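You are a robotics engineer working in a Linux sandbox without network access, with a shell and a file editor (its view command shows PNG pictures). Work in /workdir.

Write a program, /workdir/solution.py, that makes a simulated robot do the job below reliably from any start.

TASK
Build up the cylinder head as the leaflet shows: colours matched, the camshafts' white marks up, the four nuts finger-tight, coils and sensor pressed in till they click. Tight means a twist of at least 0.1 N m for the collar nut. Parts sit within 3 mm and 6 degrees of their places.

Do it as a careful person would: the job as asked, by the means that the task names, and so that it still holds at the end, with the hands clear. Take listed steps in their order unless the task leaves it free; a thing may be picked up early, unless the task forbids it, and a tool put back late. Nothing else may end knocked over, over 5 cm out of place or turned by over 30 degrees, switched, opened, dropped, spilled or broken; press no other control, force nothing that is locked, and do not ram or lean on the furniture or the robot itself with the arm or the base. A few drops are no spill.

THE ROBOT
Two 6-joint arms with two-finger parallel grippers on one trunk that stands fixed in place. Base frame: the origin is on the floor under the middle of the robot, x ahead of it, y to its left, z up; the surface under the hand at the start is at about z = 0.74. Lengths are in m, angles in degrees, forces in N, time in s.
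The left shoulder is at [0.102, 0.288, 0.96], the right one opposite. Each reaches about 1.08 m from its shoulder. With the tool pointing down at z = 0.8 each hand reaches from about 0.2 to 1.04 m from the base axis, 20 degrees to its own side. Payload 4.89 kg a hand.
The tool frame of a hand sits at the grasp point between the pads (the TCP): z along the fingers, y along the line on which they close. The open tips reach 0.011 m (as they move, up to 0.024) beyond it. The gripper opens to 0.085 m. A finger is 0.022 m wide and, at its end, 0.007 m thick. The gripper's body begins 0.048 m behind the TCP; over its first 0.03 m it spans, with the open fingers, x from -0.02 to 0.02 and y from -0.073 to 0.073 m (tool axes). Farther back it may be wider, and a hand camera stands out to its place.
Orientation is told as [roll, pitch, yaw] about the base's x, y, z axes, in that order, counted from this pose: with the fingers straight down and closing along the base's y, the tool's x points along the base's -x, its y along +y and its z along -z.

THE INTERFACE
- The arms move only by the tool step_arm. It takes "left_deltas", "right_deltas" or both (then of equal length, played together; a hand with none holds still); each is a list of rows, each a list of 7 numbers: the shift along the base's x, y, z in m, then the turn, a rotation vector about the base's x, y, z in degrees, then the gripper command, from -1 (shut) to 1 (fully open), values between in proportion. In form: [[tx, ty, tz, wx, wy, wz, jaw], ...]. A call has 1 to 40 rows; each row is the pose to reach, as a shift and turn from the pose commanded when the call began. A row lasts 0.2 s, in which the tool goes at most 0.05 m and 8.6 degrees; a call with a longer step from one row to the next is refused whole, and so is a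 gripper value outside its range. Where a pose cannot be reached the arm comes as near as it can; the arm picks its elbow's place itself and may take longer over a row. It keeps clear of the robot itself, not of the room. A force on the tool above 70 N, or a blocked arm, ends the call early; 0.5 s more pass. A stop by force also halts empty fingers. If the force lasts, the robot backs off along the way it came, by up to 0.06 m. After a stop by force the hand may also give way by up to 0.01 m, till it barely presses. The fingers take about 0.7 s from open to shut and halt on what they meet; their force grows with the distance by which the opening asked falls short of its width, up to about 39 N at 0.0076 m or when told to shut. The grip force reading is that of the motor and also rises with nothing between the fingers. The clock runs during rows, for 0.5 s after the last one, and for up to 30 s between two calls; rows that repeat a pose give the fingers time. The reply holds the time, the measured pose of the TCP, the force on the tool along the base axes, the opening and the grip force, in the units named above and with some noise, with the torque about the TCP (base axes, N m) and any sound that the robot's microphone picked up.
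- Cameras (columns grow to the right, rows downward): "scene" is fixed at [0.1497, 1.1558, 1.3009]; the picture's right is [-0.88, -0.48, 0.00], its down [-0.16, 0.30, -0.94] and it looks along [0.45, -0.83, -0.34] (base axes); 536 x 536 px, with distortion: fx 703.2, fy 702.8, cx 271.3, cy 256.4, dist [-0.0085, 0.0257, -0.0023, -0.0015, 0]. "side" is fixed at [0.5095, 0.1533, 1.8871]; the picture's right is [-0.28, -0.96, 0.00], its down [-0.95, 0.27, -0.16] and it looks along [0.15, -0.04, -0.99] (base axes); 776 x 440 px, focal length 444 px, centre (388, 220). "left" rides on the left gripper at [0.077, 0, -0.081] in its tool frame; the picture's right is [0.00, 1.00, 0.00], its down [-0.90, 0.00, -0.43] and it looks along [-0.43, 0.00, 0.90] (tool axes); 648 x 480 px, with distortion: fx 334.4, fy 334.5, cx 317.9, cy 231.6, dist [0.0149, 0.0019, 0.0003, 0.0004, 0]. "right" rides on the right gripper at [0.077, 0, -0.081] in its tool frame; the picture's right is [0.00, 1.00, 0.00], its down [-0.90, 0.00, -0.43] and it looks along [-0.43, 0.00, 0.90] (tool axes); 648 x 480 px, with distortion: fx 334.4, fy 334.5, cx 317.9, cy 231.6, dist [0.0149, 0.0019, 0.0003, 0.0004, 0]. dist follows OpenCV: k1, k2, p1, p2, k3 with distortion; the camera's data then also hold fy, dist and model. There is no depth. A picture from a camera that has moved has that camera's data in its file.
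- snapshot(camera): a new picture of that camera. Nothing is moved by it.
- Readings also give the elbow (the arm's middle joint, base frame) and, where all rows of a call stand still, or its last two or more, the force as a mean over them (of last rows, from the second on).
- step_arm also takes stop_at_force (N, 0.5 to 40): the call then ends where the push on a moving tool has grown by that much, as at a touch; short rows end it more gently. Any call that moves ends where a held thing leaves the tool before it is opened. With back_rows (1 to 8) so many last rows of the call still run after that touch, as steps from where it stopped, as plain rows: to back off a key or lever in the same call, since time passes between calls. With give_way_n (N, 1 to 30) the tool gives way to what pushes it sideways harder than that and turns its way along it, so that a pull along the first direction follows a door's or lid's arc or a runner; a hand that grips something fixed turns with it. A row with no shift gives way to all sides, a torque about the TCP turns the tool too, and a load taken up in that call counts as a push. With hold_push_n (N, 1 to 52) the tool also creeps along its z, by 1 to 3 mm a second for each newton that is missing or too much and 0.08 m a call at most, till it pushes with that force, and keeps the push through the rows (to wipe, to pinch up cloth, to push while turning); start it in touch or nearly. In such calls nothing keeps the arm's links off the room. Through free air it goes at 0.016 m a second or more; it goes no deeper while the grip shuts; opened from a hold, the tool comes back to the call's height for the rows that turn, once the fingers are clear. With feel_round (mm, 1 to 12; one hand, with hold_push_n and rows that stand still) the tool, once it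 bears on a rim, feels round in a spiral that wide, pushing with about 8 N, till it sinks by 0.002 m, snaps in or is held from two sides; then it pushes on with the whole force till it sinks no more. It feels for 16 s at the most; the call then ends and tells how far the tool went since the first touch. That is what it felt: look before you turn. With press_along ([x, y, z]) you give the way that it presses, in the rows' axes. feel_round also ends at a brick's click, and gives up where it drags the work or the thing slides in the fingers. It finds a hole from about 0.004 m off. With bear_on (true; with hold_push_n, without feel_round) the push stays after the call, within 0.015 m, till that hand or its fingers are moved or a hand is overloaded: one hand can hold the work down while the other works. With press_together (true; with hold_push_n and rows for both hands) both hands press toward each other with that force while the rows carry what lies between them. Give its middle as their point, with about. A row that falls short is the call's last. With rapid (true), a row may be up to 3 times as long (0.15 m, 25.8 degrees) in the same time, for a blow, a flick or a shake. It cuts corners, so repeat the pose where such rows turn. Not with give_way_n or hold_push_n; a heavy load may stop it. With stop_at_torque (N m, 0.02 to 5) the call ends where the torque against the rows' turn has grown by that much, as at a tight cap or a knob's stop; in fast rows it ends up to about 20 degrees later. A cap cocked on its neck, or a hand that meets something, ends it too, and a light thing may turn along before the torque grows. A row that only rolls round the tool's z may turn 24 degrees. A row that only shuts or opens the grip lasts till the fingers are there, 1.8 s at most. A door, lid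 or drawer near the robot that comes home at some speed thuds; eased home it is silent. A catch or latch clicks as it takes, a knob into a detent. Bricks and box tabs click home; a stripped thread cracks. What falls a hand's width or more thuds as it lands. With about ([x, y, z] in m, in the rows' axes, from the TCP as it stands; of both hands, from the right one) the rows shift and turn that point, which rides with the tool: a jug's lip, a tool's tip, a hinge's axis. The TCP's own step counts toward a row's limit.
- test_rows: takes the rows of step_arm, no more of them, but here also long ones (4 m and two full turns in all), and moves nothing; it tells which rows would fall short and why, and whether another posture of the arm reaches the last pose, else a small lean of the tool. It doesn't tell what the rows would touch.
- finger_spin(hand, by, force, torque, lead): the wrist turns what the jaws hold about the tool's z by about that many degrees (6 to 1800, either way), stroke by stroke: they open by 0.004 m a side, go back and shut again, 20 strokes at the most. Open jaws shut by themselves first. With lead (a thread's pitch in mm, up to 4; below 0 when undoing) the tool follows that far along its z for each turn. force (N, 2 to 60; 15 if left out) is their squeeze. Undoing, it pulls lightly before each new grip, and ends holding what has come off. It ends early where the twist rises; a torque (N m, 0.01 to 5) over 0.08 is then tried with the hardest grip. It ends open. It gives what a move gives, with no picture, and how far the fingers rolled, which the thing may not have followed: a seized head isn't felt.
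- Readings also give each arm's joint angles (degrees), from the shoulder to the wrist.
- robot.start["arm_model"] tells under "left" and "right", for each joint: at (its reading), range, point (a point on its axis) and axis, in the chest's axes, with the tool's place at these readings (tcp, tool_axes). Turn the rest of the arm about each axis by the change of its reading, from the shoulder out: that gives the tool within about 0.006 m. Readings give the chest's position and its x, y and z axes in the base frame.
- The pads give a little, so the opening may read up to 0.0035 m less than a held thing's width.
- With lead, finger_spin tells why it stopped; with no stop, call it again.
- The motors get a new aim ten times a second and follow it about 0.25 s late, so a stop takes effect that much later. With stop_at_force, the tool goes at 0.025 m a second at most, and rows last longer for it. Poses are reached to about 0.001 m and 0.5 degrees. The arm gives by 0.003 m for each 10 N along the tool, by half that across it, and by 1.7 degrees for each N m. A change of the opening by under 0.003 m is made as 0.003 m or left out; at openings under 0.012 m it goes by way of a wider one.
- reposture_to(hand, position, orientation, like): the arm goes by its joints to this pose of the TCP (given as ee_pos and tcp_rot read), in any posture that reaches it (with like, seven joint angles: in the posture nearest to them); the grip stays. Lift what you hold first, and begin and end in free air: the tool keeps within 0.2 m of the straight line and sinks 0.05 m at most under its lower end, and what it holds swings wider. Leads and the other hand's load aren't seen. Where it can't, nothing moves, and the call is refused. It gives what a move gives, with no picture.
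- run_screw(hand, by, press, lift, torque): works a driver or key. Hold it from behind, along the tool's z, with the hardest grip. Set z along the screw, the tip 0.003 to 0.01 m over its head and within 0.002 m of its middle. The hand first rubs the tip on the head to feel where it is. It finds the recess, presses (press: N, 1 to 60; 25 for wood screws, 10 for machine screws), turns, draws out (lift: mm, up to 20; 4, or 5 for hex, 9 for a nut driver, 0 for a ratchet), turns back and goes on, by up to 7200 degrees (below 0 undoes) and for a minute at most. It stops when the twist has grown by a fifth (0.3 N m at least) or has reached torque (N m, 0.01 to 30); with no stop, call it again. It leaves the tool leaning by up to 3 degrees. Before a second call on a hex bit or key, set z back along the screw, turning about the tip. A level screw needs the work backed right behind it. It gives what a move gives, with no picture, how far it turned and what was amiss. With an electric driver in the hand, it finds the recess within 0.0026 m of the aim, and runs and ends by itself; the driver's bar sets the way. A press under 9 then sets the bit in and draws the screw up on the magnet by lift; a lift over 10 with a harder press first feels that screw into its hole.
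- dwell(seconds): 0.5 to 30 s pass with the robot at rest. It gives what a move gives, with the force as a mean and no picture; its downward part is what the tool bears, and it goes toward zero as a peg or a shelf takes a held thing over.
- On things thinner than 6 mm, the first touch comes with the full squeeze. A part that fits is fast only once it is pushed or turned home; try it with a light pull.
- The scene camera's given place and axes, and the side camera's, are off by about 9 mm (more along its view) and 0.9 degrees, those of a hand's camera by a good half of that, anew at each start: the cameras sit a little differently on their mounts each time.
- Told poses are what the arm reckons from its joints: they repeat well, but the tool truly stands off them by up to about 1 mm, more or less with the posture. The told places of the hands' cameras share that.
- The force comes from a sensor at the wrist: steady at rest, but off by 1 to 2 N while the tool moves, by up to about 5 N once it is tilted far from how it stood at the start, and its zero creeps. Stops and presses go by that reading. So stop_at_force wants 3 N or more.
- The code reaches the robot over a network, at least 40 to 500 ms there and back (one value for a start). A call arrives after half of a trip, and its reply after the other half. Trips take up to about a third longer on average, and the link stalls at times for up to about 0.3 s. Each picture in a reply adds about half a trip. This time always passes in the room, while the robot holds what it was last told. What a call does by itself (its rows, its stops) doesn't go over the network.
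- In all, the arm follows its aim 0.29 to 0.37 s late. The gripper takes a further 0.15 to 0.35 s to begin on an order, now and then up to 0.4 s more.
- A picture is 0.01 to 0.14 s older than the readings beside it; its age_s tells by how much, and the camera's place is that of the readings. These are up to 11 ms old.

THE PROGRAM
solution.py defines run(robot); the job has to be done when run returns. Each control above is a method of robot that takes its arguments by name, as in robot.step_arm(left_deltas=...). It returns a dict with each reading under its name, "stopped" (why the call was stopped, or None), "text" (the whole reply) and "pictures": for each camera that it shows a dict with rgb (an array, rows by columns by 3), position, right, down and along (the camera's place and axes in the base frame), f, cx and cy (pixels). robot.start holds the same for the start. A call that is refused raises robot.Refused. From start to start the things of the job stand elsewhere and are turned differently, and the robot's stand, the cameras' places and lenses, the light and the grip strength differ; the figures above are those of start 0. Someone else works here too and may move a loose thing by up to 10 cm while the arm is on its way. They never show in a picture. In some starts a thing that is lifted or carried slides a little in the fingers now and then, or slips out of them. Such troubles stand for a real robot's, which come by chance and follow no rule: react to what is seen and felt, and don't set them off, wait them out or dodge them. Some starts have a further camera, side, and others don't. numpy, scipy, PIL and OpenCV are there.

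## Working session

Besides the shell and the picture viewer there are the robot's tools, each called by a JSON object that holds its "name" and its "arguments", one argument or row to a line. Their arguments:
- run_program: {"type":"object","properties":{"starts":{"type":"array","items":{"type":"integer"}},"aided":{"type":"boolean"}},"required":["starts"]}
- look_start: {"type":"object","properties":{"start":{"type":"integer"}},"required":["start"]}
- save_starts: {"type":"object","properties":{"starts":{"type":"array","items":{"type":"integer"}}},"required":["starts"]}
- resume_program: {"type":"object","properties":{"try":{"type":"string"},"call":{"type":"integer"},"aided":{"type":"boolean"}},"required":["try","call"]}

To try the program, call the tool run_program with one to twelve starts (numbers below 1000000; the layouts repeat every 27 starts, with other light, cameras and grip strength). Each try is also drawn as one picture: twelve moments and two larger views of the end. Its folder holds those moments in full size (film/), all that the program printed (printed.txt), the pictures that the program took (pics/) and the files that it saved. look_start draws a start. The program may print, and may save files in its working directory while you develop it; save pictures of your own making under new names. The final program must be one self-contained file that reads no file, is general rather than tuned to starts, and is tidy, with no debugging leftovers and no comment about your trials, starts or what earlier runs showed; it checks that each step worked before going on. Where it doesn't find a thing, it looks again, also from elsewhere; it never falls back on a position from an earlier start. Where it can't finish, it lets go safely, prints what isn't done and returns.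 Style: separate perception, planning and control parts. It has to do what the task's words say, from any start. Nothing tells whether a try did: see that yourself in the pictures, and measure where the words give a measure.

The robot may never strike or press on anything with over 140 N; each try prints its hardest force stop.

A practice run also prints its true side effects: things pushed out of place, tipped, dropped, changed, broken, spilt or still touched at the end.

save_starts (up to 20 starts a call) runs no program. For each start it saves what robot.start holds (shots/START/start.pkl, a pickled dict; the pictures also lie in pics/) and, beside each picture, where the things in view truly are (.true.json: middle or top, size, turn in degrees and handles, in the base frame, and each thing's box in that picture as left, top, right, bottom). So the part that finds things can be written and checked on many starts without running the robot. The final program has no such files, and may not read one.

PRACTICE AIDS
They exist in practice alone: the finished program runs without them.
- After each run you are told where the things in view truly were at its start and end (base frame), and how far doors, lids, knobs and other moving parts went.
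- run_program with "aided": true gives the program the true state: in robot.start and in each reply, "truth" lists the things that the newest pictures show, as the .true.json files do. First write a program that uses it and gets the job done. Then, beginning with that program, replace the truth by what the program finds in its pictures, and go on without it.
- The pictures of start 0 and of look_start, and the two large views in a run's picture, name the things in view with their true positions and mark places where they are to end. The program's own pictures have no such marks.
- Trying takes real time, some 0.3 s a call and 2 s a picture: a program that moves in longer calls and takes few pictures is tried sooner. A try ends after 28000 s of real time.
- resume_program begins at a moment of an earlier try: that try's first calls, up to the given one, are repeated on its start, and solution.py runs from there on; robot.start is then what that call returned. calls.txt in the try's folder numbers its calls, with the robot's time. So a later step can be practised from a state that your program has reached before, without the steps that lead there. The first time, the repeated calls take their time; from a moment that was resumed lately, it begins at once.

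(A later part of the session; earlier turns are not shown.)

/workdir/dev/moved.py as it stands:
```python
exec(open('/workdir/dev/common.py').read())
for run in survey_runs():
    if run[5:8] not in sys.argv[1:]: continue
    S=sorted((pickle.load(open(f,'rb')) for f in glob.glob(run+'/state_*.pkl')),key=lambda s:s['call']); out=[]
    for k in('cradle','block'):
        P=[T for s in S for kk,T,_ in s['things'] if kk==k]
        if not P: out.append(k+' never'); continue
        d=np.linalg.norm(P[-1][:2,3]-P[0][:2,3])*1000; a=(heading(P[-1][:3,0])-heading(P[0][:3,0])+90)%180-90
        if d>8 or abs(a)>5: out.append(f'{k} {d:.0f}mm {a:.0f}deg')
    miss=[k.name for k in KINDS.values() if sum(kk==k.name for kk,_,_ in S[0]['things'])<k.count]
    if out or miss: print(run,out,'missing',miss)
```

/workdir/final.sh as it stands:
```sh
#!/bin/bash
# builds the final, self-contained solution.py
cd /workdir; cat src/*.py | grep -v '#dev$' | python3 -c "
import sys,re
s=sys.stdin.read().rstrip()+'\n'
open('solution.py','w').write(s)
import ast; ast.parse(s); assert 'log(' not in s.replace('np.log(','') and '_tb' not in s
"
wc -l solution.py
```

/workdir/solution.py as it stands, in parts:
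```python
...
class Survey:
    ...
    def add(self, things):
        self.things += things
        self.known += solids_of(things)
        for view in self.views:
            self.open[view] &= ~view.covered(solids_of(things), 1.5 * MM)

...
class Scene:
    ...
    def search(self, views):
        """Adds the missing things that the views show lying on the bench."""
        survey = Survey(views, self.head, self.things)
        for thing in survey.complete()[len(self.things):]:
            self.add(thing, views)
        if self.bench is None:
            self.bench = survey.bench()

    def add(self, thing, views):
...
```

{"name": "run_program", "arguments": {
  "starts": [244,246,247,248,249,250,251,252,253,254,255,256]
}}

```text
start 244: the program ran to its end; ended at 2096 s after 556 calls; force stops 0; side effects: none; picture: runs/029_start244/film.png
truly, at the start (base frame, m): red-dot tappet middle [0.542, 0.276, 0.752], turned -25.0 degrees; red-dot tappet middle [0.61, 0.11, 0.752], turned -70.0 degrees; red-dot tappet middle [0.584, 0.052, 0.752], turned -17.0 degrees; red-dot tappet middle [0.536, -0.08, 0.752], turned -82.0 degrees; red-band camshaft middle [0.857, 0.05, 0.759], turned -83.0 degrees; blue-dot tappet middle [0.649, 0.198, 0.752], turned 85.0 degrees; blue-dot tappet middle [0.547, 0.175, 0.752], turned 150.0 degrees; blue-dot tappet middle [0.585, -0.014, 0.752], turned -172.0 degrees; blue-dot tappet middle [0.521, 0.022, 0.752], turned -6.0 degrees; blue-band camshaft middle [0.789, 0.338, 0.764], turned 3.0 degrees; bearing bridge middle [0.795, -0.195, 0.75], turned 125.0 degrees; bearing bridge middle [0.59, -0.277, 0.75], turned -5.0 degrees; collar nut middle [0.665, -0.137, 0.747], turned 38.0 degrees; collar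 nut middle [0.642, -0.372, 0.747], turned 47.0 degrees; collar nut middle [0.881, -0.095, 0.747], turned 162.0 degrees; collar nut middle [0.686, -0.178, 0.747], turned -119.0 degrees
truly, at the end (base frame, m): red-dot tappet middle [0.679, -0.003, 0.803], turned -86.0 degrees; red-dot tappet middle [0.679, 0.087, 0.803], turned -162.0 degrees; red-dot tappet middle [0.679, -0.037, 0.803], turned -93.0 degrees; red-dot tappet middle [0.679, 0.053, 0.803], turned -100.0 degrees; red-band camshaft middle [0.679, 0.017, 0.829], turned -90.0 degrees; blue-dot tappet middle [0.751, -0.037, 0.803], turned -1.0 degrees; blue-dot tappet middle [0.751, -0.003, 0.803], turned 108.0 degrees; blue-dot tappet middle [0.751, 0.087, 0.803], turned 130.0 degrees; blue-dot tappet middle [0.751, 0.053, 0.803], turned -43.0 degrees; blue-band camshaft middle [0.751, 0.017, 0.829], turned -90.0 degrees; bearing bridge middle [0.715, 0.115, 0.839], turned 90.0 degrees; bearing bridge middle [0.716, -0.065, 0.839], turned 90.0 degrees; collar nut middle [0.775, 0.115, 0.856], turned 127.0 degrees; collar nut middle [0.655, -0.065, 0.856], turned 44.0 degrees; collar nut middle [0.655, 0.115, 0.856], turned 165.0 degrees; collar nut middle [0.775, -0.065, 0.856], turned 173.0 degrees
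The cylinder head is built up.

start 246: the program ran to its end; ended at 1822 s after 533 calls; force stops 0; side effects: none; picture: runs/029_start246/film.png
truly, at the start (base frame, m): red-dot tappet middle [0.639, 0.031, 0.752], turned -12.0 degrees; red-dot tappet middle [0.639, -0.167, 0.752], turned 157.0 degrees; red-dot tappet middle [0.65, 0.213, 0.752], turned 119.0 degrees; red-dot tappet middle [0.643, 0.091, 0.752], turned 91.0 degrees; red-band camshaft middle [0.79, 0.134, 0.771], turned -102.0 degrees; blue-dot tappet middle [0.683, 0.16, 0.752], turned -89.0 degrees; blue-dot tappet middle [0.962, 0.182, 0.752], turned -160.0 degrees; blue-dot tappet middle [0.594, 0.082, 0.752], turned -22.0 degrees; blue-dot tappet middle [0.58, -0.081, 0.752], turned 50.0 degrees; blue-band camshaft middle [0.86, 0.119, 0.771], turned -102.0 degrees; bearing bridge middle [0.938, -0.137, 0.75], turned 176.0 degrees; bearing bridge middle [0.85, -0.289, 0.75], turned 90.0 degrees; collar nut middle [0.65, -0.114, 0.747], turned 100.0 degrees; collar nut middle [0.65, -0.498, 0.747], turned -64.0 degrees; collar nut middle [0.589, -0.483, 0.747], turned -38.0 degrees; collar nut middle [0.671, -0.3, 0.747], turned 122.0 degrees
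truly, at the end (base frame, m): red-dot tappet middle [0.729, -0.187, 0.803], turned 47.0 degrees; red-dot tappet middle [0.729, -0.063, 0.803], turned -131.0 degrees; red-dot tappet middle [0.729, -0.153, 0.803], turned 140.0 degrees; red-dot tappet middle [0.729, -0.097, 0.803], turned 121.0 degrees; red-band camshaft middle [0.729, -0.132, 0.829], turned -90.0 degrees; blue-dot tappet middle [0.801, -0.097, 0.803], turned -53.0 degrees; blue-dot tappet middle [0.801, -0.153, 0.803], turned 153.0 degrees; blue-dot tappet middle [0.801, -0.187, 0.803], turned 36.0 degrees; blue-dot tappet middle [0.801, -0.063, 0.803], turned 119.0 degrees; blue-band camshaft middle [0.801, -0.133, 0.829], turned -90.0 degrees; bearing bridge middle [0.765, -0.035, 0.839], turned 90.0 degrees; bearing bridge middle [0.766, -0.215, 0.839], turned 90.0 degrees; collar nut middle [0.825, -0.035, 0.856], turned 92.0 degrees; collar nut middle [0.825, -0.215, 0.856], turned -26.0 degrees; collar nut middle [0.705, -0.215, 0.856], turned -45.0 degrees; collar nut middle [0.705, -0.035, 0.856], turned 117.0 degrees
The cylinder head is built up.

start 247: the program ran to its end; ended at 2039 s after 609 calls; force stops 0; side effects: none; picture: runs/029_start247/film.png
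truly, at the start (base frame, m): red-dot tappet middle [0.76, 0.087, 0.752], turned -107.0 degrees; red-dot tappet middle [0.662, 0.041, 0.752], turned -46.0 degrees; red-dot tappet middle [0.796, -0.237, 0.752], turned 75.0 degrees; red-dot tappet middle [0.922, -0.017, 0.752], turned 170.0 degrees; red-band camshaft middle [0.851, 0.18, 0.771], turned -96.0 degrees; blue-dot tappet middle [0.75, 0.183, 0.752], turned -132.0 degrees; blue-dot tappet middle [1.032, 0.171, 0.752], turned 66.0 degrees; blue-dot tappet middle [0.658, 0.22, 0.752], turned 25.0 degrees; blue-dot tappet middle [0.651, 0.147, 0.752], turned -104.0 degrees; blue-band camshaft middle [0.923, 0.172, 0.771], turned -96.0 degrees; bearing bridge middle [0.902, -0.235, 0.75], turned 172.0 degrees; bearing bridge middle [1.018, -0.219, 0.75], turned 151.0 degrees; collar nut middle [0.634, -0.174, 0.747], turned -14.0 degrees; collar nut middle [0.627, -0.063, 0.747], turned -93.0 degrees; collar nut middle [0.777, -0.46, 0.747], turned 29.0 degrees; collar nut middle [0.719, -0.492, 0.747], turned -115.0 degrees
truly, at the end (base frame, m): red-dot tappet middle [0.779, -0.137, 0.803], turned -69.0 degrees; red-dot tappet middle [0.779, -0.103, 0.803], turned 135.0 degrees; red-dot tappet middle [0.779, -0.013, 0.803], turned 124.0 degrees; red-dot tappet middle [0.779, -0.047, 0.803], turned 150.0 degrees; red-band camshaft middle [0.779, -0.083, 0.829], turned -90.0 degrees; blue-dot tappet middle [0.851, -0.013, 0.803], turned 153.0 degrees; blue-dot tappet middle [0.851, -0.103, 0.803], turned -36.0 degrees; blue-dot tappet middle [0.851, -0.047, 0.803], turned 43.0 degrees; blue-dot tappet middle [0.851, -0.137, 0.803], turned -44.0 degrees; blue-band camshaft middle [0.851, -0.084, 0.829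], turned -90.0 degrees; bearing bridge middle [0.816, 0.015, 0.839], turned 90.0 degrees; bearing bridge middle [0.815, -0.165, 0.839], turned 90.0 degrees; collar nut middle [0.755, 0.015, 0.856], turned -17.0 degrees; collar nut middle [0.875, 0.015, 0.856], turned -78.0 degrees; collar nut middle [0.875, -0.165, 0.856], turned 98.0 degrees; collar nut middle [0.755, -0.165, 0.856], turned -93.0 degrees
The cylinder head is built up.

start 248: the program ran to its end; ended at 1691 s after 470 calls; force stops 0; side effects: none; picture: runs/029_start248/film.png
truly, at the start (base frame, m): red-dot tappet middle [0.531, 0.283, 0.752], turned -36.0 degrees; red-dot tappet middle [0.545, 0.072, 0.752], turned 105.0 degrees; red-dot tappet middle [0.535, 0.134, 0.752], turned 128.0 degrees; red-dot tappet middle [0.894, 0.047, 0.752], turned 60.0 degrees; red-band camshaft middle [0.747, 0.232, 0.771], turned -95.0 degrees; blue-dot tappet middle [0.964, 0.143, 0.752], turned 55.0 degrees; blue-dot tappet middle [0.515, 0.01, 0.752], turned -111.0 degrees; blue-dot tappet middle [0.588, 0.27, 0.752], turned 179.0 degrees; blue-dot tappet middle [0.618, 0.139, 0.752], turned 61.0 degrees; blue-band camshaft middle [0.818, 0.225, 0.771], turned -95.0 degrees; bearing bridge middle [0.665, -0.43, 0.75], turned 88.0 degrees; bearing bridge middle [0.575, -0.085, 0.75], turned 136.0 degrees; collar nut middle [0.567, -0.173, 0.747], turned -107.0 degrees; collar nut middle [0.615, -0.309, 0.747], turned 158.0 degrees; collar nut middle [0.768, -0.215, 0.747], turned 72.0 degrees; collar nut middle [0.97, -0.368, 0.747], turned 33.0 degrees
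truly, at the end (base frame, m): red-dot tappet middle [0.679, -0.053, 0.803], turned -12.0 degrees; red-dot tappet middle [0.679, -0.087, 0.803], turned 154.0 degrees; red-dot tappet middle [0.679, 0.003, 0.803], turned 143.0 degrees; red-dot tappet middle [0.679, 0.037, 0.803], turned -20.0 degrees; red-band camshaft middle [0.679, -0.033, 0.829], turned -90.0 degrees; blue-dot tappet middle [0.751, 0.003, 0.803], turned 10.0 degrees; blue-dot tappet middle [0.751, -0.087, 0.803], turned -56.0 degrees; blue-dot tappet middle [0.751, -0.053, 0.803], turned -166.0 degrees; blue-dot tappet middle [0.751, 0.037, 0.803], turned 103.0 degrees; blue-band camshaft middle [0.751, -0.034, 0.829], turned -90.0 degrees; bearing bridge middle [0.715, -0.115, 0.839], turned 90.0 degrees; bearing bridge middle [0.715, 0.065, 0.839], turned 90.0 degrees; collar nut middle [0.655, 0.065, 0.856], turned -107.0 degrees; collar nut middle [0.775, -0.115, 0.856], turned 171.0 degrees; collar nut middle [0.775, 0.065, 0.856], turned 81.0 degrees; collar nut middle [0.655, -0.115, 0.856], turned 28.0 degrees
The cylinder head is built up.

start 249: the program ran to its end; ended at 1665 s after 455 calls; force stops 0; side effects: none; picture: runs/029_start249/film.png
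truly, at the start (base frame, m): red-dot tappet middle [0.584, 0.158, 0.752], turned 138.0 degrees; red-dot tappet middle [0.575, 0.084, 0.752], turned -138.0 degrees; red-dot tappet middle [0.503, 0.187, 0.752], turned -126.0 degrees; red-dot tappet middle [0.868, -0.01, 0.752], turned 93.0 degrees; red-band camshaft middle [0.821, 0.237, 0.771], turned -91.0 degrees; blue-dot tappet middle [0.682, 0.159, 0.752], turned 23.0 degrees; blue-dot tappet middle [0.579, -0.011, 0.752], turned -150.0 degrees; blue-dot tappet middle [0.657, 0.29, 0.752], turned 37.0 degrees; blue-dot tappet middle [0.577, 0.271, 0.752], turned 21.0 degrees; blue-band camshaft middle [0.892, 0.236, 0.771], turned -91.0 degrees; bearing bridge middle [0.635, -0.2, 0.75], turned -103.0 degrees; bearing bridge middle [0.883, -0.152, 0.75], turned -23.0 degrees; collar nut middle [0.581, -0.442, 0.747], turned -88.0 degrees; collar nut middle [0.723, -0.256, 0.747], turned 172.0 degrees; collar nut middle [0.573, -0.13, 0.747], turned -88.0 degrees; collar nut middle [0.608, -0.09, 0.747], turned -35.0 degrees
truly, at the end (base frame, m): red-dot tappet middle [0.679, 0.003, 0.803], turned 149.0 degrees; red-dot tappet middle [0.679, -0.087, 0.803], turned -74.0 degrees; red-dot tappet middle [0.679, -0.053, 0.803], turned -116.0 degrees; red-dot tappet middle [0.679, 0.037, 0.803], turned 161.0 degrees; red-band camshaft middle [0.679, -0.034, 0.829], turned -90.0 degrees; blue-dot tappet middle [0.751, -0.087, 0.803], turned 74.0 degrees; blue-dot tappet middle [0.751, 0.037, 0.803], turned -86.0 degrees; blue-dot tappet middle [0.751, 0.003, 0.803], turned -17.0 degrees; blue-dot tappet middle [0.751, -0.053, 0.803], turned 37.0 degrees; blue-band camshaft middle [0.751, -0.034, 0.829],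 turned -90.0 degrees; bearing bridge middle [0.715, 0.065, 0.839], turned -90.0 degrees; bearing bridge middle [0.715, -0.115, 0.839], turned -90.0 degrees; collar nut middle [0.655, -0.115, 0.856], turned -95.0 degrees; collar nut middle [0.775, -0.115, 0.856], turned 155.0 degrees; collar nut middle [0.655, 0.065, 0.856], turned -80.0 degrees; collar nut middle [0.775, 0.065, 0.856], turned -11.0 degrees
The cylinder head is built up.

start 250: the program ran to its end; ended at 1589 s after 487 calls; force stops 0; side effects: none; picture: runs/029_start250/film.png
truly, at the start (base frame, m): red-dot tappet middle [0.59, 0.007, 0.752], turned -151.0 degrees; red-dot tappet middle [0.592, 0.105, 0.752], turned 127.0 degrees; red-dot tappet middle [0.975, 0.016, 0.752], turned 129.0 degrees; red-dot tappet middle [0.613, 0.29, 0.752], turned -55.0 degrees; red-band camshaft middle [0.78, 0.179, 0.771], turned -77.0 degrees; blue-dot tappet middle [0.666, 0.077, 0.752], turned 112.0 degrees; blue-dot tappet middle [0.62, 0.232, 0.752], turned 126.0 degrees; blue-dot tappet middle [0.921, -0.02, 0.752], turned 28.0 degrees; blue-dot tappet middle [0.647, 0.157, 0.752], turned -79.0 degrees; blue-band camshaft middle [0.851, 0.195, 0.771], turned -77.0 degrees; bearing bridge middle [0.641, -0.401, 0.75], turned 158.0 degrees; bearing bridge middle [0.922, -0.142, 0.75], turned -81.0 degrees; collar nut middle [0.602, -0.058, 0.747], turned -38.0 degrees; collar nut middle [0.826, -0.494, 0.747], turned 123.0 degrees; collar nut middle [1.036, -0.433, 0.747], turned -73.0 degrees; collar nut middle [0.804, -0.278, 0.747], turned -29.0 degrees
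truly, at the end (base frame, m): red-dot tappet middle [0.729, -0.013, 0.803], turned -89.0 degrees; red-dot tappet middle [0.729, -0.137, 0.803], turned 176.0 degrees; red-dot tappet middle [0.729, -0.103, 0.803], turned 172.0 degrees; red-dot tappet middle [0.729, -0.047, 0.803], turned -36.0 degrees; red-band camshaft middle [0.729, -0.083, 0.829], turned -90.0 degrees; blue-dot tappet middle [0.801, -0.137, 0.803], turned 133.0 degrees; blue-dot tappet middle [0.801, -0.103, 0.803], turned 146.0 degrees; blue-dot tappet middle [0.801, -0.013, 0.803], turned 98.0 degrees; blue-dot tappet middle [0.801, -0.047, 0.803], turned -54.0 degrees; blue-band camshaft middle [0.801, -0.083, 0.829], turned -90.0 degrees; bearing bridge middle [0.766, -0.165, 0.839], turned 90.0 degrees; bearing bridge middle [0.766, 0.015, 0.839], turned -90.0 degrees; collar nut middle [0.825, 0.015, 0.856], turned -56.0 degrees; collar nut middle [0.825, -0.165, 0.856], turned 155.0 degrees; collar nut middle [0.705, -0.165, 0.856], turned -76.0 degrees; collar nut middle [0.705, 0.015, 0.856], turned -18.0 degrees
The cylinder head is built up.

start 251: the program ran to its end; ended at 1962 s after 625 calls; force stops 0; side effects: none; picture: runs/029_start251/film.png
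truly, at the start (base frame, m): red-dot tappet middle [0.67, 0.284, 0.752], turned 86.0 degrees; red-dot tappet middle [0.573, -0.092, 0.752], turned 176.0 degrees; red-dot tappet middle [0.594, 0.036, 0.752], turned -135.0 degrees; red-dot tappet middle [0.594, 0.253, 0.752], turned 70.0 degrees; red-band camshaft middle [0.779, 0.242, 0.771], turned -91.0 degrees; blue-dot tappet middle [0.659, 0.111, 0.752], turned -69.0 degrees; blue-dot tappet middle [0.949, 0.107, 0.752], turned 131.0 degrees; blue-dot tappet middle [0.701, 0.216, 0.752], turned -130.0 degrees; blue-dot tappet middle [0.626, -0.043, 0.752], turned -51.0 degrees; blue-band camshaft middle [0.942, 0.272, 0.759], turned 88.0 degrees; bearing bridge middle [0.648, -0.152, 0.75], turned -19.0 degrees; bearing bridge middle [0.945, -0.117, 0.75], turned 117.0 degrees; collar nut middle [0.923, 0.029, 0.747], turned 179.0 degrees; collar nut middle [0.761, -0.28, 0.747], turned -163.0 degrees; collar nut middle [0.613, -0.278, 0.747], turned -126.0 degrees; collar nut middle [0.584, -0.212, 0.747], turned -33.0 degrees
truly, at the end (base frame, m): red-dot tappet middle [0.729, 0.003, 0.803], turned 28.0 degrees; red-dot tappet middle [0.729, -0.087, 0.803], turned 122.0 degrees; red-dot tappet middle [0.729, 0.037, 0.803], turned 151.0 degrees; red-dot tappet middle [0.729, -0.053, 0.803], turned -31.0 degrees; red-band camshaft middle [0.729, -0.034, 0.829], turned -90.0 degrees; blue-dot tappet middle [0.801, -0.087, 0.803], turned 7.0 degrees; blue-dot tappet middle [0.801, 0.003, 0.803], turned 91.0 degrees; blue-dot tappet middle [0.801, -0.053, 0.803], turned -177.0 degrees; blue-dot tappet middle [0.801, 0.037, 0.803], turned -116.0 degrees; blue-band camshaft middle [0.801, -0.033, 0.829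], turned -90.0 degrees; bearing bridge middle [0.764, 0.064, 0.839], turned 90.0 degrees; bearing bridge middle [0.766, -0.115, 0.839], turned 90.0 degrees; collar nut middle [0.825, 0.065, 0.856], turned -34.0 degrees; collar nut middle [0.705, 0.065, 0.856], turned -138.0 degrees; collar nut middle [0.705, -0.115, 0.856], turned -139.0 degrees; collar nut middle [0.825, -0.115, 0.856], turned -165.0 degrees
The cylinder head is built up.

start 252: the program ran to its end; ended at 1824 s after 533 calls; force stops 0; side effects: none; picture: runs/029_start252/film.png
truly, at the start (base frame, m): red-dot tappet middle [0.587, 0.41, 0.752], turned 161.0 degrees; red-dot tappet middle [0.604, 0.05, 0.752], turned 9.0 degrees; red-dot tappet middle [0.664, 0.314, 0.752], turned -147.0 degrees; red-dot tappet middle [0.529, 0.155, 0.752], turned 53.0 degrees; red-band camshaft middle [0.913, 0.269, 0.759], turned -92.0 degrees; blue-dot tappet middle [0.526, 0.026, 0.752], turned 130.0 degrees; blue-dot tappet middle [0.586, 0.177, 0.752], turned -160.0 degrees; blue-dot tappet middle [0.671, 0.366, 0.752], turned 134.0 degrees; blue-dot tappet middle [0.899, -0.069, 0.752], turned -156.0 degrees; blue-band camshaft middle [0.825, 0.273, 0.771], turned -92.0 degrees; bearing bridge middle [0.873, -0.185, 0.75], turned 90.0 degrees; bearing bridge middle [0.846, 0.038, 0.75], turned -170.0 degrees; collar nut middle [0.714, -0.221, 0.747], turned 125.0 degrees; collar nut middle [0.719, -0.366, 0.747], turned 98.0 degrees; collar nut middle [0.655, -0.411, 0.747], turned 60.0 degrees; collar nut middle [0.768, -0.164, 0.747], turned 113.0 degrees
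truly, at the end (base frame, m): red-dot tappet middle [0.679, -0.003, 0.803], turned 99.0 degrees; red-dot tappet middle [0.679, 0.087, 0.803], turned -74.0 degrees; red-dot tappet middle [0.679, 0.053, 0.803], turned 152.0 degrees; red-dot tappet middle [0.679, -0.037, 0.803], turned 104.0 degrees; red-band camshaft middle [0.679, 0.017, 0.829], turned -90.0 degrees; blue-dot tappet middle [0.751, 0.087, 0.803], turned 65.0 degrees; blue-dot tappet middle [0.751, -0.037, 0.803], turned 122.0 degrees; blue-dot tappet middle [0.751, -0.003, 0.803], turned 77.0 degrees; blue-dot tappet middle [0.751, 0.053, 0.803], turned -119.0 degrees; blue-band camshaft middle [0.751, 0.017, 0.829], turned -90.0 degrees; bearing bridge middle [0.715, -0.065, 0.839], turned 90.0 degrees; bearing bridge middle [0.715, 0.115, 0.839], turned -90.0 degrees; collar nut middle [0.655, 0.115, 0.856], turned 134.0 degrees; collar nut middle [0.775, -0.065, 0.856], turned 30.0 degrees; collar nut middle [0.655, -0.065, 0.856], turned 73.0 degrees; collar nut middle [0.775, 0.115, 0.856], turned 127.0 degrees
The cylinder head is built up.

start 253: the program ran to its end; ended at 1731 s after 566 calls; force stops 0; side effects: none; picture: runs/029_start253/film.png
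truly, at the start (base frame, m): red-dot tappet middle [0.638, -0.138, 0.752], turned -131.0 degrees; red-dot tappet middle [0.592, -0.33, 0.752], turned 116.0 degrees; red-dot tappet middle [0.524, -0.346, 0.752], turned -35.0 degrees; red-dot tappet middle [0.662, -0.389, 0.752], turned 66.0 degrees; red-band camshaft middle [0.819, -0.4, 0.771], turned -136.0 degrees; blue-dot tappet middle [0.829, -0.26, 0.752], turned 165.0 degrees; blue-dot tappet middle [0.692, -0.197, 0.752], turned 84.0 degrees; blue-dot tappet middle [0.752, -0.553, 0.752], turned -133.0 degrees; blue-dot tappet middle [0.741, -0.606, 0.752], turned 132.0 degrees; blue-band camshaft middle [0.749, -0.239, 0.759], turned 42.0 degrees; bearing bridge middle [0.393, -0.522, 0.75], turned -61.0 degrees; bearing bridge middle [0.537, -0.722, 0.75], turned -73.0 degrees; collar nut middle [0.689, -0.553, 0.747], turned -96.0 degrees; collar nut middle [0.287, -0.786, 0.747], turned 54.0 degrees; collar nut middle [0.468, -0.418, 0.747], turned -48.0 degrees; collar nut middle [0.193, -0.621, 0.747], turned 14.0 degrees
truly, at the end (base frame, m): red-dot tappet middle [0.513, -0.518, 0.803], turned -136.0 degrees; red-dot tappet middle [0.553, -0.478, 0.803], turned 141.0 degrees; red-dot tappet middle [0.489, -0.541, 0.803], turned 18.0 degrees; red-dot tappet middle [0.577, -0.454, 0.803], turned 113.0 degrees; red-band camshaft middle [0.528, -0.503, 0.829], turned -135.0 degrees; blue-dot tappet middle [0.564, -0.568, 0.803], turned -175.0 degrees; blue-dot tappet middle [0.604, -0.529, 0.803], turned 95.0 degrees; blue-dot tappet middle [0.628, -0.505, 0.803], turned -29.0 degrees; blue-dot tappet middle [0.54, -0.593, 0.803], turned -156.0 degrees; blue-band camshaft middle [0.578, -0.554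, 0.829], turned -135.0 degrees; bearing bridge middle [0.496, -0.587, 0.839], turned -135.0 degrees; bearing bridge middle [0.623, -0.46, 0.839], turned -135.0 degrees; collar nut middle [0.665, -0.502, 0.856], turned 127.0 degrees; collar nut middle [0.538, -0.629, 0.856], turned 112.0 degrees; collar nut middle [0.58, -0.417, 0.856], turned -61.0 degrees; collar nut middle [0.453, -0.544, 0.856], turned 43.0 degrees
The cylinder head is built up.

start 254: the program ran to its end; ended at 1845 s after 516 calls; force stops 0; side effects: none; picture: runs/029_start254/film.png
truly, at the start (base frame, m): red-dot tappet middle [0.618, 0.139, 0.752], turned -130.0 degrees; red-dot tappet middle [0.617, 0.083, 0.752], turned 83.0 degrees; red-dot tappet middle [0.638, 0.407, 0.752], turned 70.0 degrees; red-dot tappet middle [0.9, 0.022, 0.752], turned 83.0 degrees; red-band camshaft middle [0.778, 0.316, 0.771], turned -97.0 degrees; blue-dot tappet middle [0.619, 0.295, 0.752], turned 87.0 degrees; blue-dot tappet middle [0.623, 0.208, 0.752], turned -116.0 degrees; blue-dot tappet middle [0.605, 0.342, 0.752], turned 103.0 degrees; blue-dot tappet middle [0.838, -0.014, 0.752], turned 179.0 degrees; blue-band camshaft middle [0.85, 0.307, 0.771], turned -97.0 degrees; bearing bridge middle [0.763, -0.158, 0.75], turned -92.0 degrees; bearing bridge middle [0.839, -0.231, 0.75], turned -86.0 degrees; collar nut middle [0.539, -0.316, 0.747], turned -34.0 degrees; collar nut middle [0.594, -0.339, 0.747], turned 149.0 degrees; collar nut middle [0.542, 0.032, 0.747], turned -28.0 degrees; collar nut middle [0.536, -0.02, 0.747], turned -114.0 degrees
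truly, at the end (base frame, m): red-dot tappet middle [0.679, 0.087, 0.803], turned 171.0 degrees; red-dot tappet middle [0.679, -0.003, 0.803], turned 25.0 degrees; red-dot tappet middle [0.679, 0.053, 0.803], turned 10.0 degrees; red-dot tappet middle [0.679, -0.037, 0.803], turned 17.0 degrees; red-band camshaft middle [0.679, 0.017, 0.829], turned -90.0 degrees; blue-dot tappet middle [0.751, 0.053, 0.803], turned 55.0 degrees; blue-dot tappet middle [0.751, -0.037, 0.803], turned 157.0 degrees; blue-dot tappet middle [0.751, -0.003, 0.803], turned 35.0 degrees; blue-dot tappet middle [0.751, 0.087, 0.803], turned 109.0 degrees; blue-band camshaft middle [0.751, 0.016, 0.829], turned -90.0 degrees; bearing bridge middle [0.716, 0.115, 0.839], turned -90.0 degrees; bearing bridge middle [0.715, -0.065, 0.839], turned -90.0 degrees; collar nut middle [0.775, -0.065, 0.856], turned -11.0 degrees; collar nut middle [0.655, -0.065, 0.856], turned 160.0 degrees; collar nut middle [0.775, 0.115, 0.856], turned -26.0 degrees; collar nut middle [0.655, 0.115, 0.856], turned -124.0 degrees
The cylinder head is built up.

start 255: the program ran to its end; ended at 1931 s after 600 calls; force stops 0; side effects: none; picture: runs/029_start255/film.png
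truly, at the start (base frame, m): red-dot tappet middle [0.911, -0.012, 0.752], turned 169.0 degrees; red-dot tappet middle [0.673, 0.271, 0.752], turned -6.0 degrees; red-dot tappet middle [0.661, 0.154, 0.752], turned -166.0 degrees; red-dot tappet middle [0.621, 0.256, 0.752], turned -29.0 degrees; red-band camshaft middle [0.804, 0.242, 0.771], turned -90.0 degrees; blue-dot tappet middle [0.712, 0.365, 0.752], turned -20.0 degrees; blue-dot tappet middle [0.967, 0.049, 0.752], turned -32.0 degrees; blue-dot tappet middle [0.936, -0.073, 0.752], turned 135.0 degrees; blue-dot tappet middle [0.957, 0.189, 0.752], turned -50.0 degrees; blue-band camshaft middle [0.876, 0.242, 0.771], turned -90.0 degrees; bearing bridge middle [0.629, 0.017, 0.75], turned 11.0 degrees; bearing bridge middle [0.645, -0.44, 0.75], turned 83.0 degrees; collar nut middle [0.632, -0.128, 0.747], turned -66.0 degrees; collar nut middle [0.749, -0.197, 0.747], turned 30.0 degrees; collar nut middle [0.827, -0.236, 0.747], turned -172.0 degrees; collar nut middle [0.622, -0.202, 0.747], turned -113.0 degrees
truly, at the end (base frame, m): red-dot tappet middle [0.729, 0.037, 0.803], turned -88.0 degrees; red-dot tappet middle [0.729, 0.003, 0.803], turned -59.0 degrees; red-dot tappet middle [0.729, -0.087, 0.803], turned 121.0 degrees; red-dot tappet middle [0.729, -0.053, 0.803], turned -87.0 degrees; red-band camshaft middle [0.729, -0.034, 0.829], turned -90.0 degrees; blue-dot tappet middle [0.801, 0.003, 0.803], turned -131.0 degrees; blue-dot tappet middle [0.801, -0.053, 0.803], turned -98.0 degrees; blue-dot tappet middle [0.801, 0.037, 0.803], turned -175.0 degrees; blue-dot tappet middle [0.801, -0.087, 0.803], turned -141.0 degrees; blue-band camshaft middle [0.801, -0.034,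 0.829], turned -90.0 degrees; bearing bridge middle [0.765, 0.065, 0.839], turned 90.0 degrees; bearing bridge middle [0.765, -0.115, 0.839], turned -90.0 degrees; collar nut middle [0.825, 0.065, 0.856], turned -55.0 degrees; collar nut middle [0.705, 0.065, 0.856], turned -17.0 degrees; collar nut middle [0.825, -0.115, 0.856], turned -178.0 degrees; collar nut middle [0.705, -0.115, 0.856], turned -140.0 degrees
The cylinder head is built up.

start 256: the program ran to its end; ended at 1958 s after 601 calls; force stops 0; side effects: none; picture: runs/029_start256/film.png
truly, at the start (base frame, m): red-dot tappet middle [0.617, 0.249, 0.752], turned 73.0 degrees; red-dot tappet middle [0.52, 0.267, 0.752], turned -56.0 degrees; red-dot tappet middle [0.524, 0.105, 0.752], turned 33.0 degrees; red-dot tappet middle [0.814, -0.072, 0.752], turned -117.0 degrees; red-band camshaft middle [0.746, 0.282, 0.771], turned -108.0 degrees; blue-dot tappet middle [0.618, 0.388, 0.752], turned -170.0 degrees; blue-dot tappet middle [0.586, 0.14, 0.752], turned 50.0 degrees; blue-dot tappet middle [0.549, 0.204, 0.752], turned -53.0 degrees; blue-dot tappet middle [0.589, 0.08, 0.752], turned 159.0 degrees; blue-band camshaft middle [0.865, 0.242, 0.759], turned -104.0 degrees; bearing bridge middle [0.875, -0.028, 0.75], turned 171.0 degrees; bearing bridge middle [0.573, -0.046, 0.75], turned -141.0 degrees; collar nut middle [0.69, -0.362, 0.747], turned -58.0 degrees; collar nut middle [0.652, -0.127, 0.747], turned -100.0 degrees; collar nut middle [0.622, -0.204, 0.747], turned 100.0 degrees; collar nut middle [0.886, -0.265, 0.747], turned 92.0 degrees
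truly, at the end (base frame, m): red-dot tappet middle [0.679, 0.053, 0.803], turned 21.0 degrees; red-dot tappet middle [0.679, -0.003, 0.803], turned -113.0 degrees; red-dot tappet middle [0.679, -0.037, 0.803], turned -47.0 degrees; red-dot tappet middle [0.679, 0.087, 0.803], turned 156.0 degrees; red-band camshaft middle [0.679, 0.018, 0.829], turned -90.0 degrees; blue-dot tappet middle [0.751, -0.003, 0.803], turned 111.0 degrees; blue-dot tappet middle [0.751, -0.037, 0.803], turned -27.0 degrees; blue-dot tappet middle [0.751, 0.053, 0.803], turned -97.0 degrees; blue-dot tappet middle [0.751, 0.087, 0.803], turned 94.0 degrees; blue-band camshaft middle [0.751, 0.016, 0.829], turned -90.0 degrees; bearing bridge middle [0.715, -0.065, 0.839], turned 90.0 degrees; bearing bridge middle [0.716, 0.115, 0.839], turned -90.0 degrees; collar nut middle [0.655, -0.065, 0.856], turned -17.0 degrees; collar nut middle [0.775, 0.115, 0.856], turned -53.0 degrees; collar nut middle [0.655, 0.115, 0.856], turned 105.0 degrees; collar nut middle [0.775, -0.065, 0.856], turned 96.0 degrees
The cylinder head is built up.
```

```bash
cd /workdir; python3 dev/sum.py 029 | grep -v '^$' | cut -c1-300; python3 dev/moved.py 029
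```

```text
===== 029_start244 layout 1
 #red tappet 1: <138> FOUND red tappet [572 79 751] [0.01 0. 1.] 0.85 stage 0
 #coil 2: <556> real time 1801 cpu 144
===== 029_start246 layout 3
 #red tappet 2: <154> FOUND red tappet [686 82 751] [-0.02 0. 1.] 0.74 stage 0
 #coil 2: <533> real time 1624 cpu 119
===== 029_start247 layout 4
 #blue tappet 4: <128> SLIP <144> FOUND blue tappet [742 148 752] [0.01 -0. 1.] 0.84 stage 0
 #red tappet 3: <210> SLIP <224> FOUND red tappet [689 -66 751] [-1. -0.01 -0.01] 0.68 stage 0
 #red camshaft: <353> SLID [0.39 -0.05 3.69 0.01 3.07 0.01]
 #bridge 2: <392> FELT ROUND [-0.65 -0.57 1.61] [-0.6 -1.1 0.7] True
 #red camshaft: <407> TRUE UP 3.3009343940652656 stroke 3.3 opening 0.0234 leans [24. 20]
 #coil 2: <609> real time 1760 cpu 141
===== 029_start248 layout 5
 #coil 2: <470> real time 1479 cpu 86
===== 029_start249 layout 6
 #coil 2: <455> real time 1453 cpu 77
===== 029_start250 layout 7
 #coil 2: <487> real time 1425 cpu 90
===== 029_start251 layout 8
 #blue tappet 2: <85> SLIP <99> FOUND blue tappet [647 11 752] [0.02 0.01 1.] 0.82 stage 0
 #blue tappet 4: <150> FELT ROUND [-0.26 0.62 1.09] [-1.1 0.1 -0.5] True
 #red tappet 4: <215> SLIP <227> FOUND red tappet [593 242 751] [0. -0. 1.] 0.89 stage 0
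 #blue camshaft: <264> SLIP <277> FOUND blue camshaft [944 158 758] [0.71 -0.7 0.08] 0.64 stage 0
 #bridge 2: <368> SLID [0. -0.07 2.4 -0.04 1.57 -0.24]
 #nut 1: <393> SLID [-0.56 -0.01 -1.49 -0.04 -5.5 0.04]
 #nut 4: <455> FOUND nut [613 -278 747] [-0. 0.01 1.] 0.88 stage 0
 #coil 1: <540> SLIP <552> FOUND coil [614 -4.53 754.] [1. -0. 0.06] 0.74 stage 0
 #coil 2: <625> real time 1738 cpu 147
===== 029_start252 layout 9
 #blue tappet 3: <97> FELT ROUND [-0.49 -1.71 2.33] [0. 0. 0.9] True
 #red tappet 2: <146> SLIP <158> FOUND red tappet [590 16 751] [0.04 0.03 1.] 0.85 stage 0
 #bridge 1: <269> SLIP <283> FOUND bridge [848 91 749.] [-0.02 0. 1.] 0.89 stage 0
 #coil 2: <533> real time 1587 cpu 107
===== 029_start253 layout 10
 #blue tappet 2: <76> FOUND blue tappet [671 -633 751] [-0. -0.01 1.] 0.79 stage 0
 #red tappet 1: <144> FELT ROUND [0.82 1.01 -0.39] [-0.6 -0.2 1.] True
 #bridge 2: <295> SLID [0.56 -0.12 1.89 -0.04 -0.05 -0.03]
 #blue camshaft: <320> TRUE UP 3.028673659448357 stroke 3.0 opening 0.0234 leans [24. 20]
 #coil 2: <566> real time 1565 cpu 98
===== 029_start254 layout 11
 #nut 3: <341> FOUND nut [593 -339 747] [-0. -0. 1.] 0.87 stage 0
 #coil 2: <516> real time 1623 cpu 111
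===== 029_start255 layout 12
 #blue tappet 3: <89> FELT ROUND [-0.75 0.51 0.07] [0.7 -1.1 1.1] True
 #red tappet 1: <134> SLIP <149> FOUND red tappet [904 -16 751] [0.04 -0.01 1.] 0.72 stage 0
 #bridge 2: <296> SLIP <308> FOUND bridge [644 -435 749] [-0.01 0. 1.] 0.89 stage 0
 #coil 1: <472> SLIP <486> FOUND coil [655 -228 753] [1. -0. 0.06] 0.81 stage 0 <498> SLID [0.37 -0.07 1.7 -0.07 0.25 -0.02]
 #coil 2: <551> SLIP <566> FOUND coil [760 -204 753] [1. -0. 0.05] 0.79 stage 0 <600> real time 1729 cpu 135
===== 029_start256 layout 13
 #blue tappet 4: <127> FELT ROUND [-1.07 0.74 1.21] [-0.2 0. 1.9] True
 #red camshaft: <239> SLIP <251> FOUND red camshaft [749 282 771] [0.99 0.12 0.01] 0.62 stage 0 <274> TRUE UP 6.263148686736963 stroke 6.3 opening 0.0234 leans [27. 20]
 #nut 1: <345> FOUND nut [651 -127 747] [-0.02 0. 1.] 0.88 stage 0
 #nut 2: <377> FOUND nut [621 -204 747] [0.01 0. 1.] 0.91 stage 0
 #nut 4: <426> SLIP <438> FOUND nut [663 -106 747] [-0.01 0.01 1.] 0.93 stage 0 <449> SLIP <465> FOUND nut [654 -126 747] [0. 0. 1.] 0.91 stage 0
 #coil 2: <601> real time 1701 cpu 132
```

```bash
cd /workdir && cp -r src /tmp/src_bak_029 && ./final.sh && awk 'length>140{print FILENAME": "FNR": "length}' solution.py; python3 - <<'E'
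import ast,re,collections
s=open('/workdir/solution.py').read(); t=ast.parse(s)
words=collections.Counter(re.findall(r'[A-Za-z_]\w*',s))
defs=set()
for n in ast.walk(t):
    if isinstance(n,(ast.FunctionDef,ast.ClassDef)): defs.add(n.name)
    if isinstance(n,(ast.Import,ast.ImportFrom)): defs|={(a.asname or a.name) for a in n.names}
for n in t.body:
    if isinstance(n,ast.Assign):
        defs|={x.id for tg in n.targets for x in ast.walk(tg) if isinstance(x,ast.Name)}
print('unused',[d for d in defs if words[d]<2 and not d.startswith('__')])
for f in ast.walk(t):
    if isinstance(f,ast.FunctionDef):
        st={x.id for x in ast.walk(f) if isinstance(x,ast.Name) and isinstance(x.ctx,ast.Store)}
        ld={x.id for x in ast.walk(f) if isinstance(x,ast.Name) and isinstance(x.ctx,ast.Load)}
        if st-ld-{'_'}: print('unused local',f.name,st-ld-{'_'})
print([l.strip()[:100] for l in s.splitlines() if re.search(r'open\(|pickle|print\(|truth|TODO|debug|trial|\bstart \d|runs/|sleep',l)])
E
grep -n '^# [A-Z]' solution.py | cut -c1-120; sed -n 1,32p solution.py
```

```text
3001 solution.py
unused ['run']
['print(f"Stopped: {trouble}.")', 'print("Not done: " + ", ".join(left) if left else "The cylinder head is built up.")']
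21:# GEOMETRY: poses are 4 x 4 matrices, lengths are in m and angles in degrees
250:# Cues: the colour direction in which the inside of an outline differs from what lies outside.
342:# THE THINGS: shapes in mm, each in a frame of its own
345:# The head's frame lies in the middle of its deck, x towards the sprockets, y towards the inlet.
357:# The part of the bench that is searched and worked in, as limits along the head's x and y.
601:# PERCEPTION: pictures, and fitting the parts' outlines to them
780:# PERCEPTION: tints, the head and the cameras' calibration
903:# PERCEPTION: finding the loose things
1288:# PERCEPTION: keeping track of the scene
1506:# PLANNING: reach, clearance, ways and viewpoints
1850:# PLANNING: grasps and moves
2248:# CONTROL: one arm with its gripper and camera
2259:# A fit or a plan that is left with nothing to go on fails in one of the latter ways.
2398:# CONTROL: getting to know the bench
2612:# CONTROL: taking, carrying and placing parts
2782:# CONTROL: the assembly
"""Builds up a cylinder head: tappets, camshafts, bridges, nuts, sensor and coils, in the leaflet's order.

The hand cameras survey the bench and are calibrated on the head. Every part is then looked at from close by,
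taken, carried low, measured again in the fingers, fitted under force control and checked in its seat.
A part that has been moved or has slipped is looked for anew.

The file has five parts: geometry, the things' shapes, perception, planning and control.
"""
from contextlib import suppress
from functools import cached_property, lru_cache
from itertools import product

import cv2
import numpy as np
from scipy.ndimage import maximum_filter, minimum_filter, uniform_filter1d
from scipy.sparse import csr_matrix
from scipy.sparse.csgraph import dijkstra
from scipy.spatial.transform import Rotation

# ======================================================================================
# GEOMETRY: poses are 4 x 4 matrices, lengths are in m and angles in degrees
# ======================================================================================

MM = 0.001
EX, EY, EZ = np.eye(3)
TOOL_DOWN = np.diag([-1.0, 1.0, -1.0])


def unit(v):
    v = np.asarray(v, float)
    return v / np.maximum(np.linalg.norm(v, axis=-1, keepdims=True), 1e-12)
```

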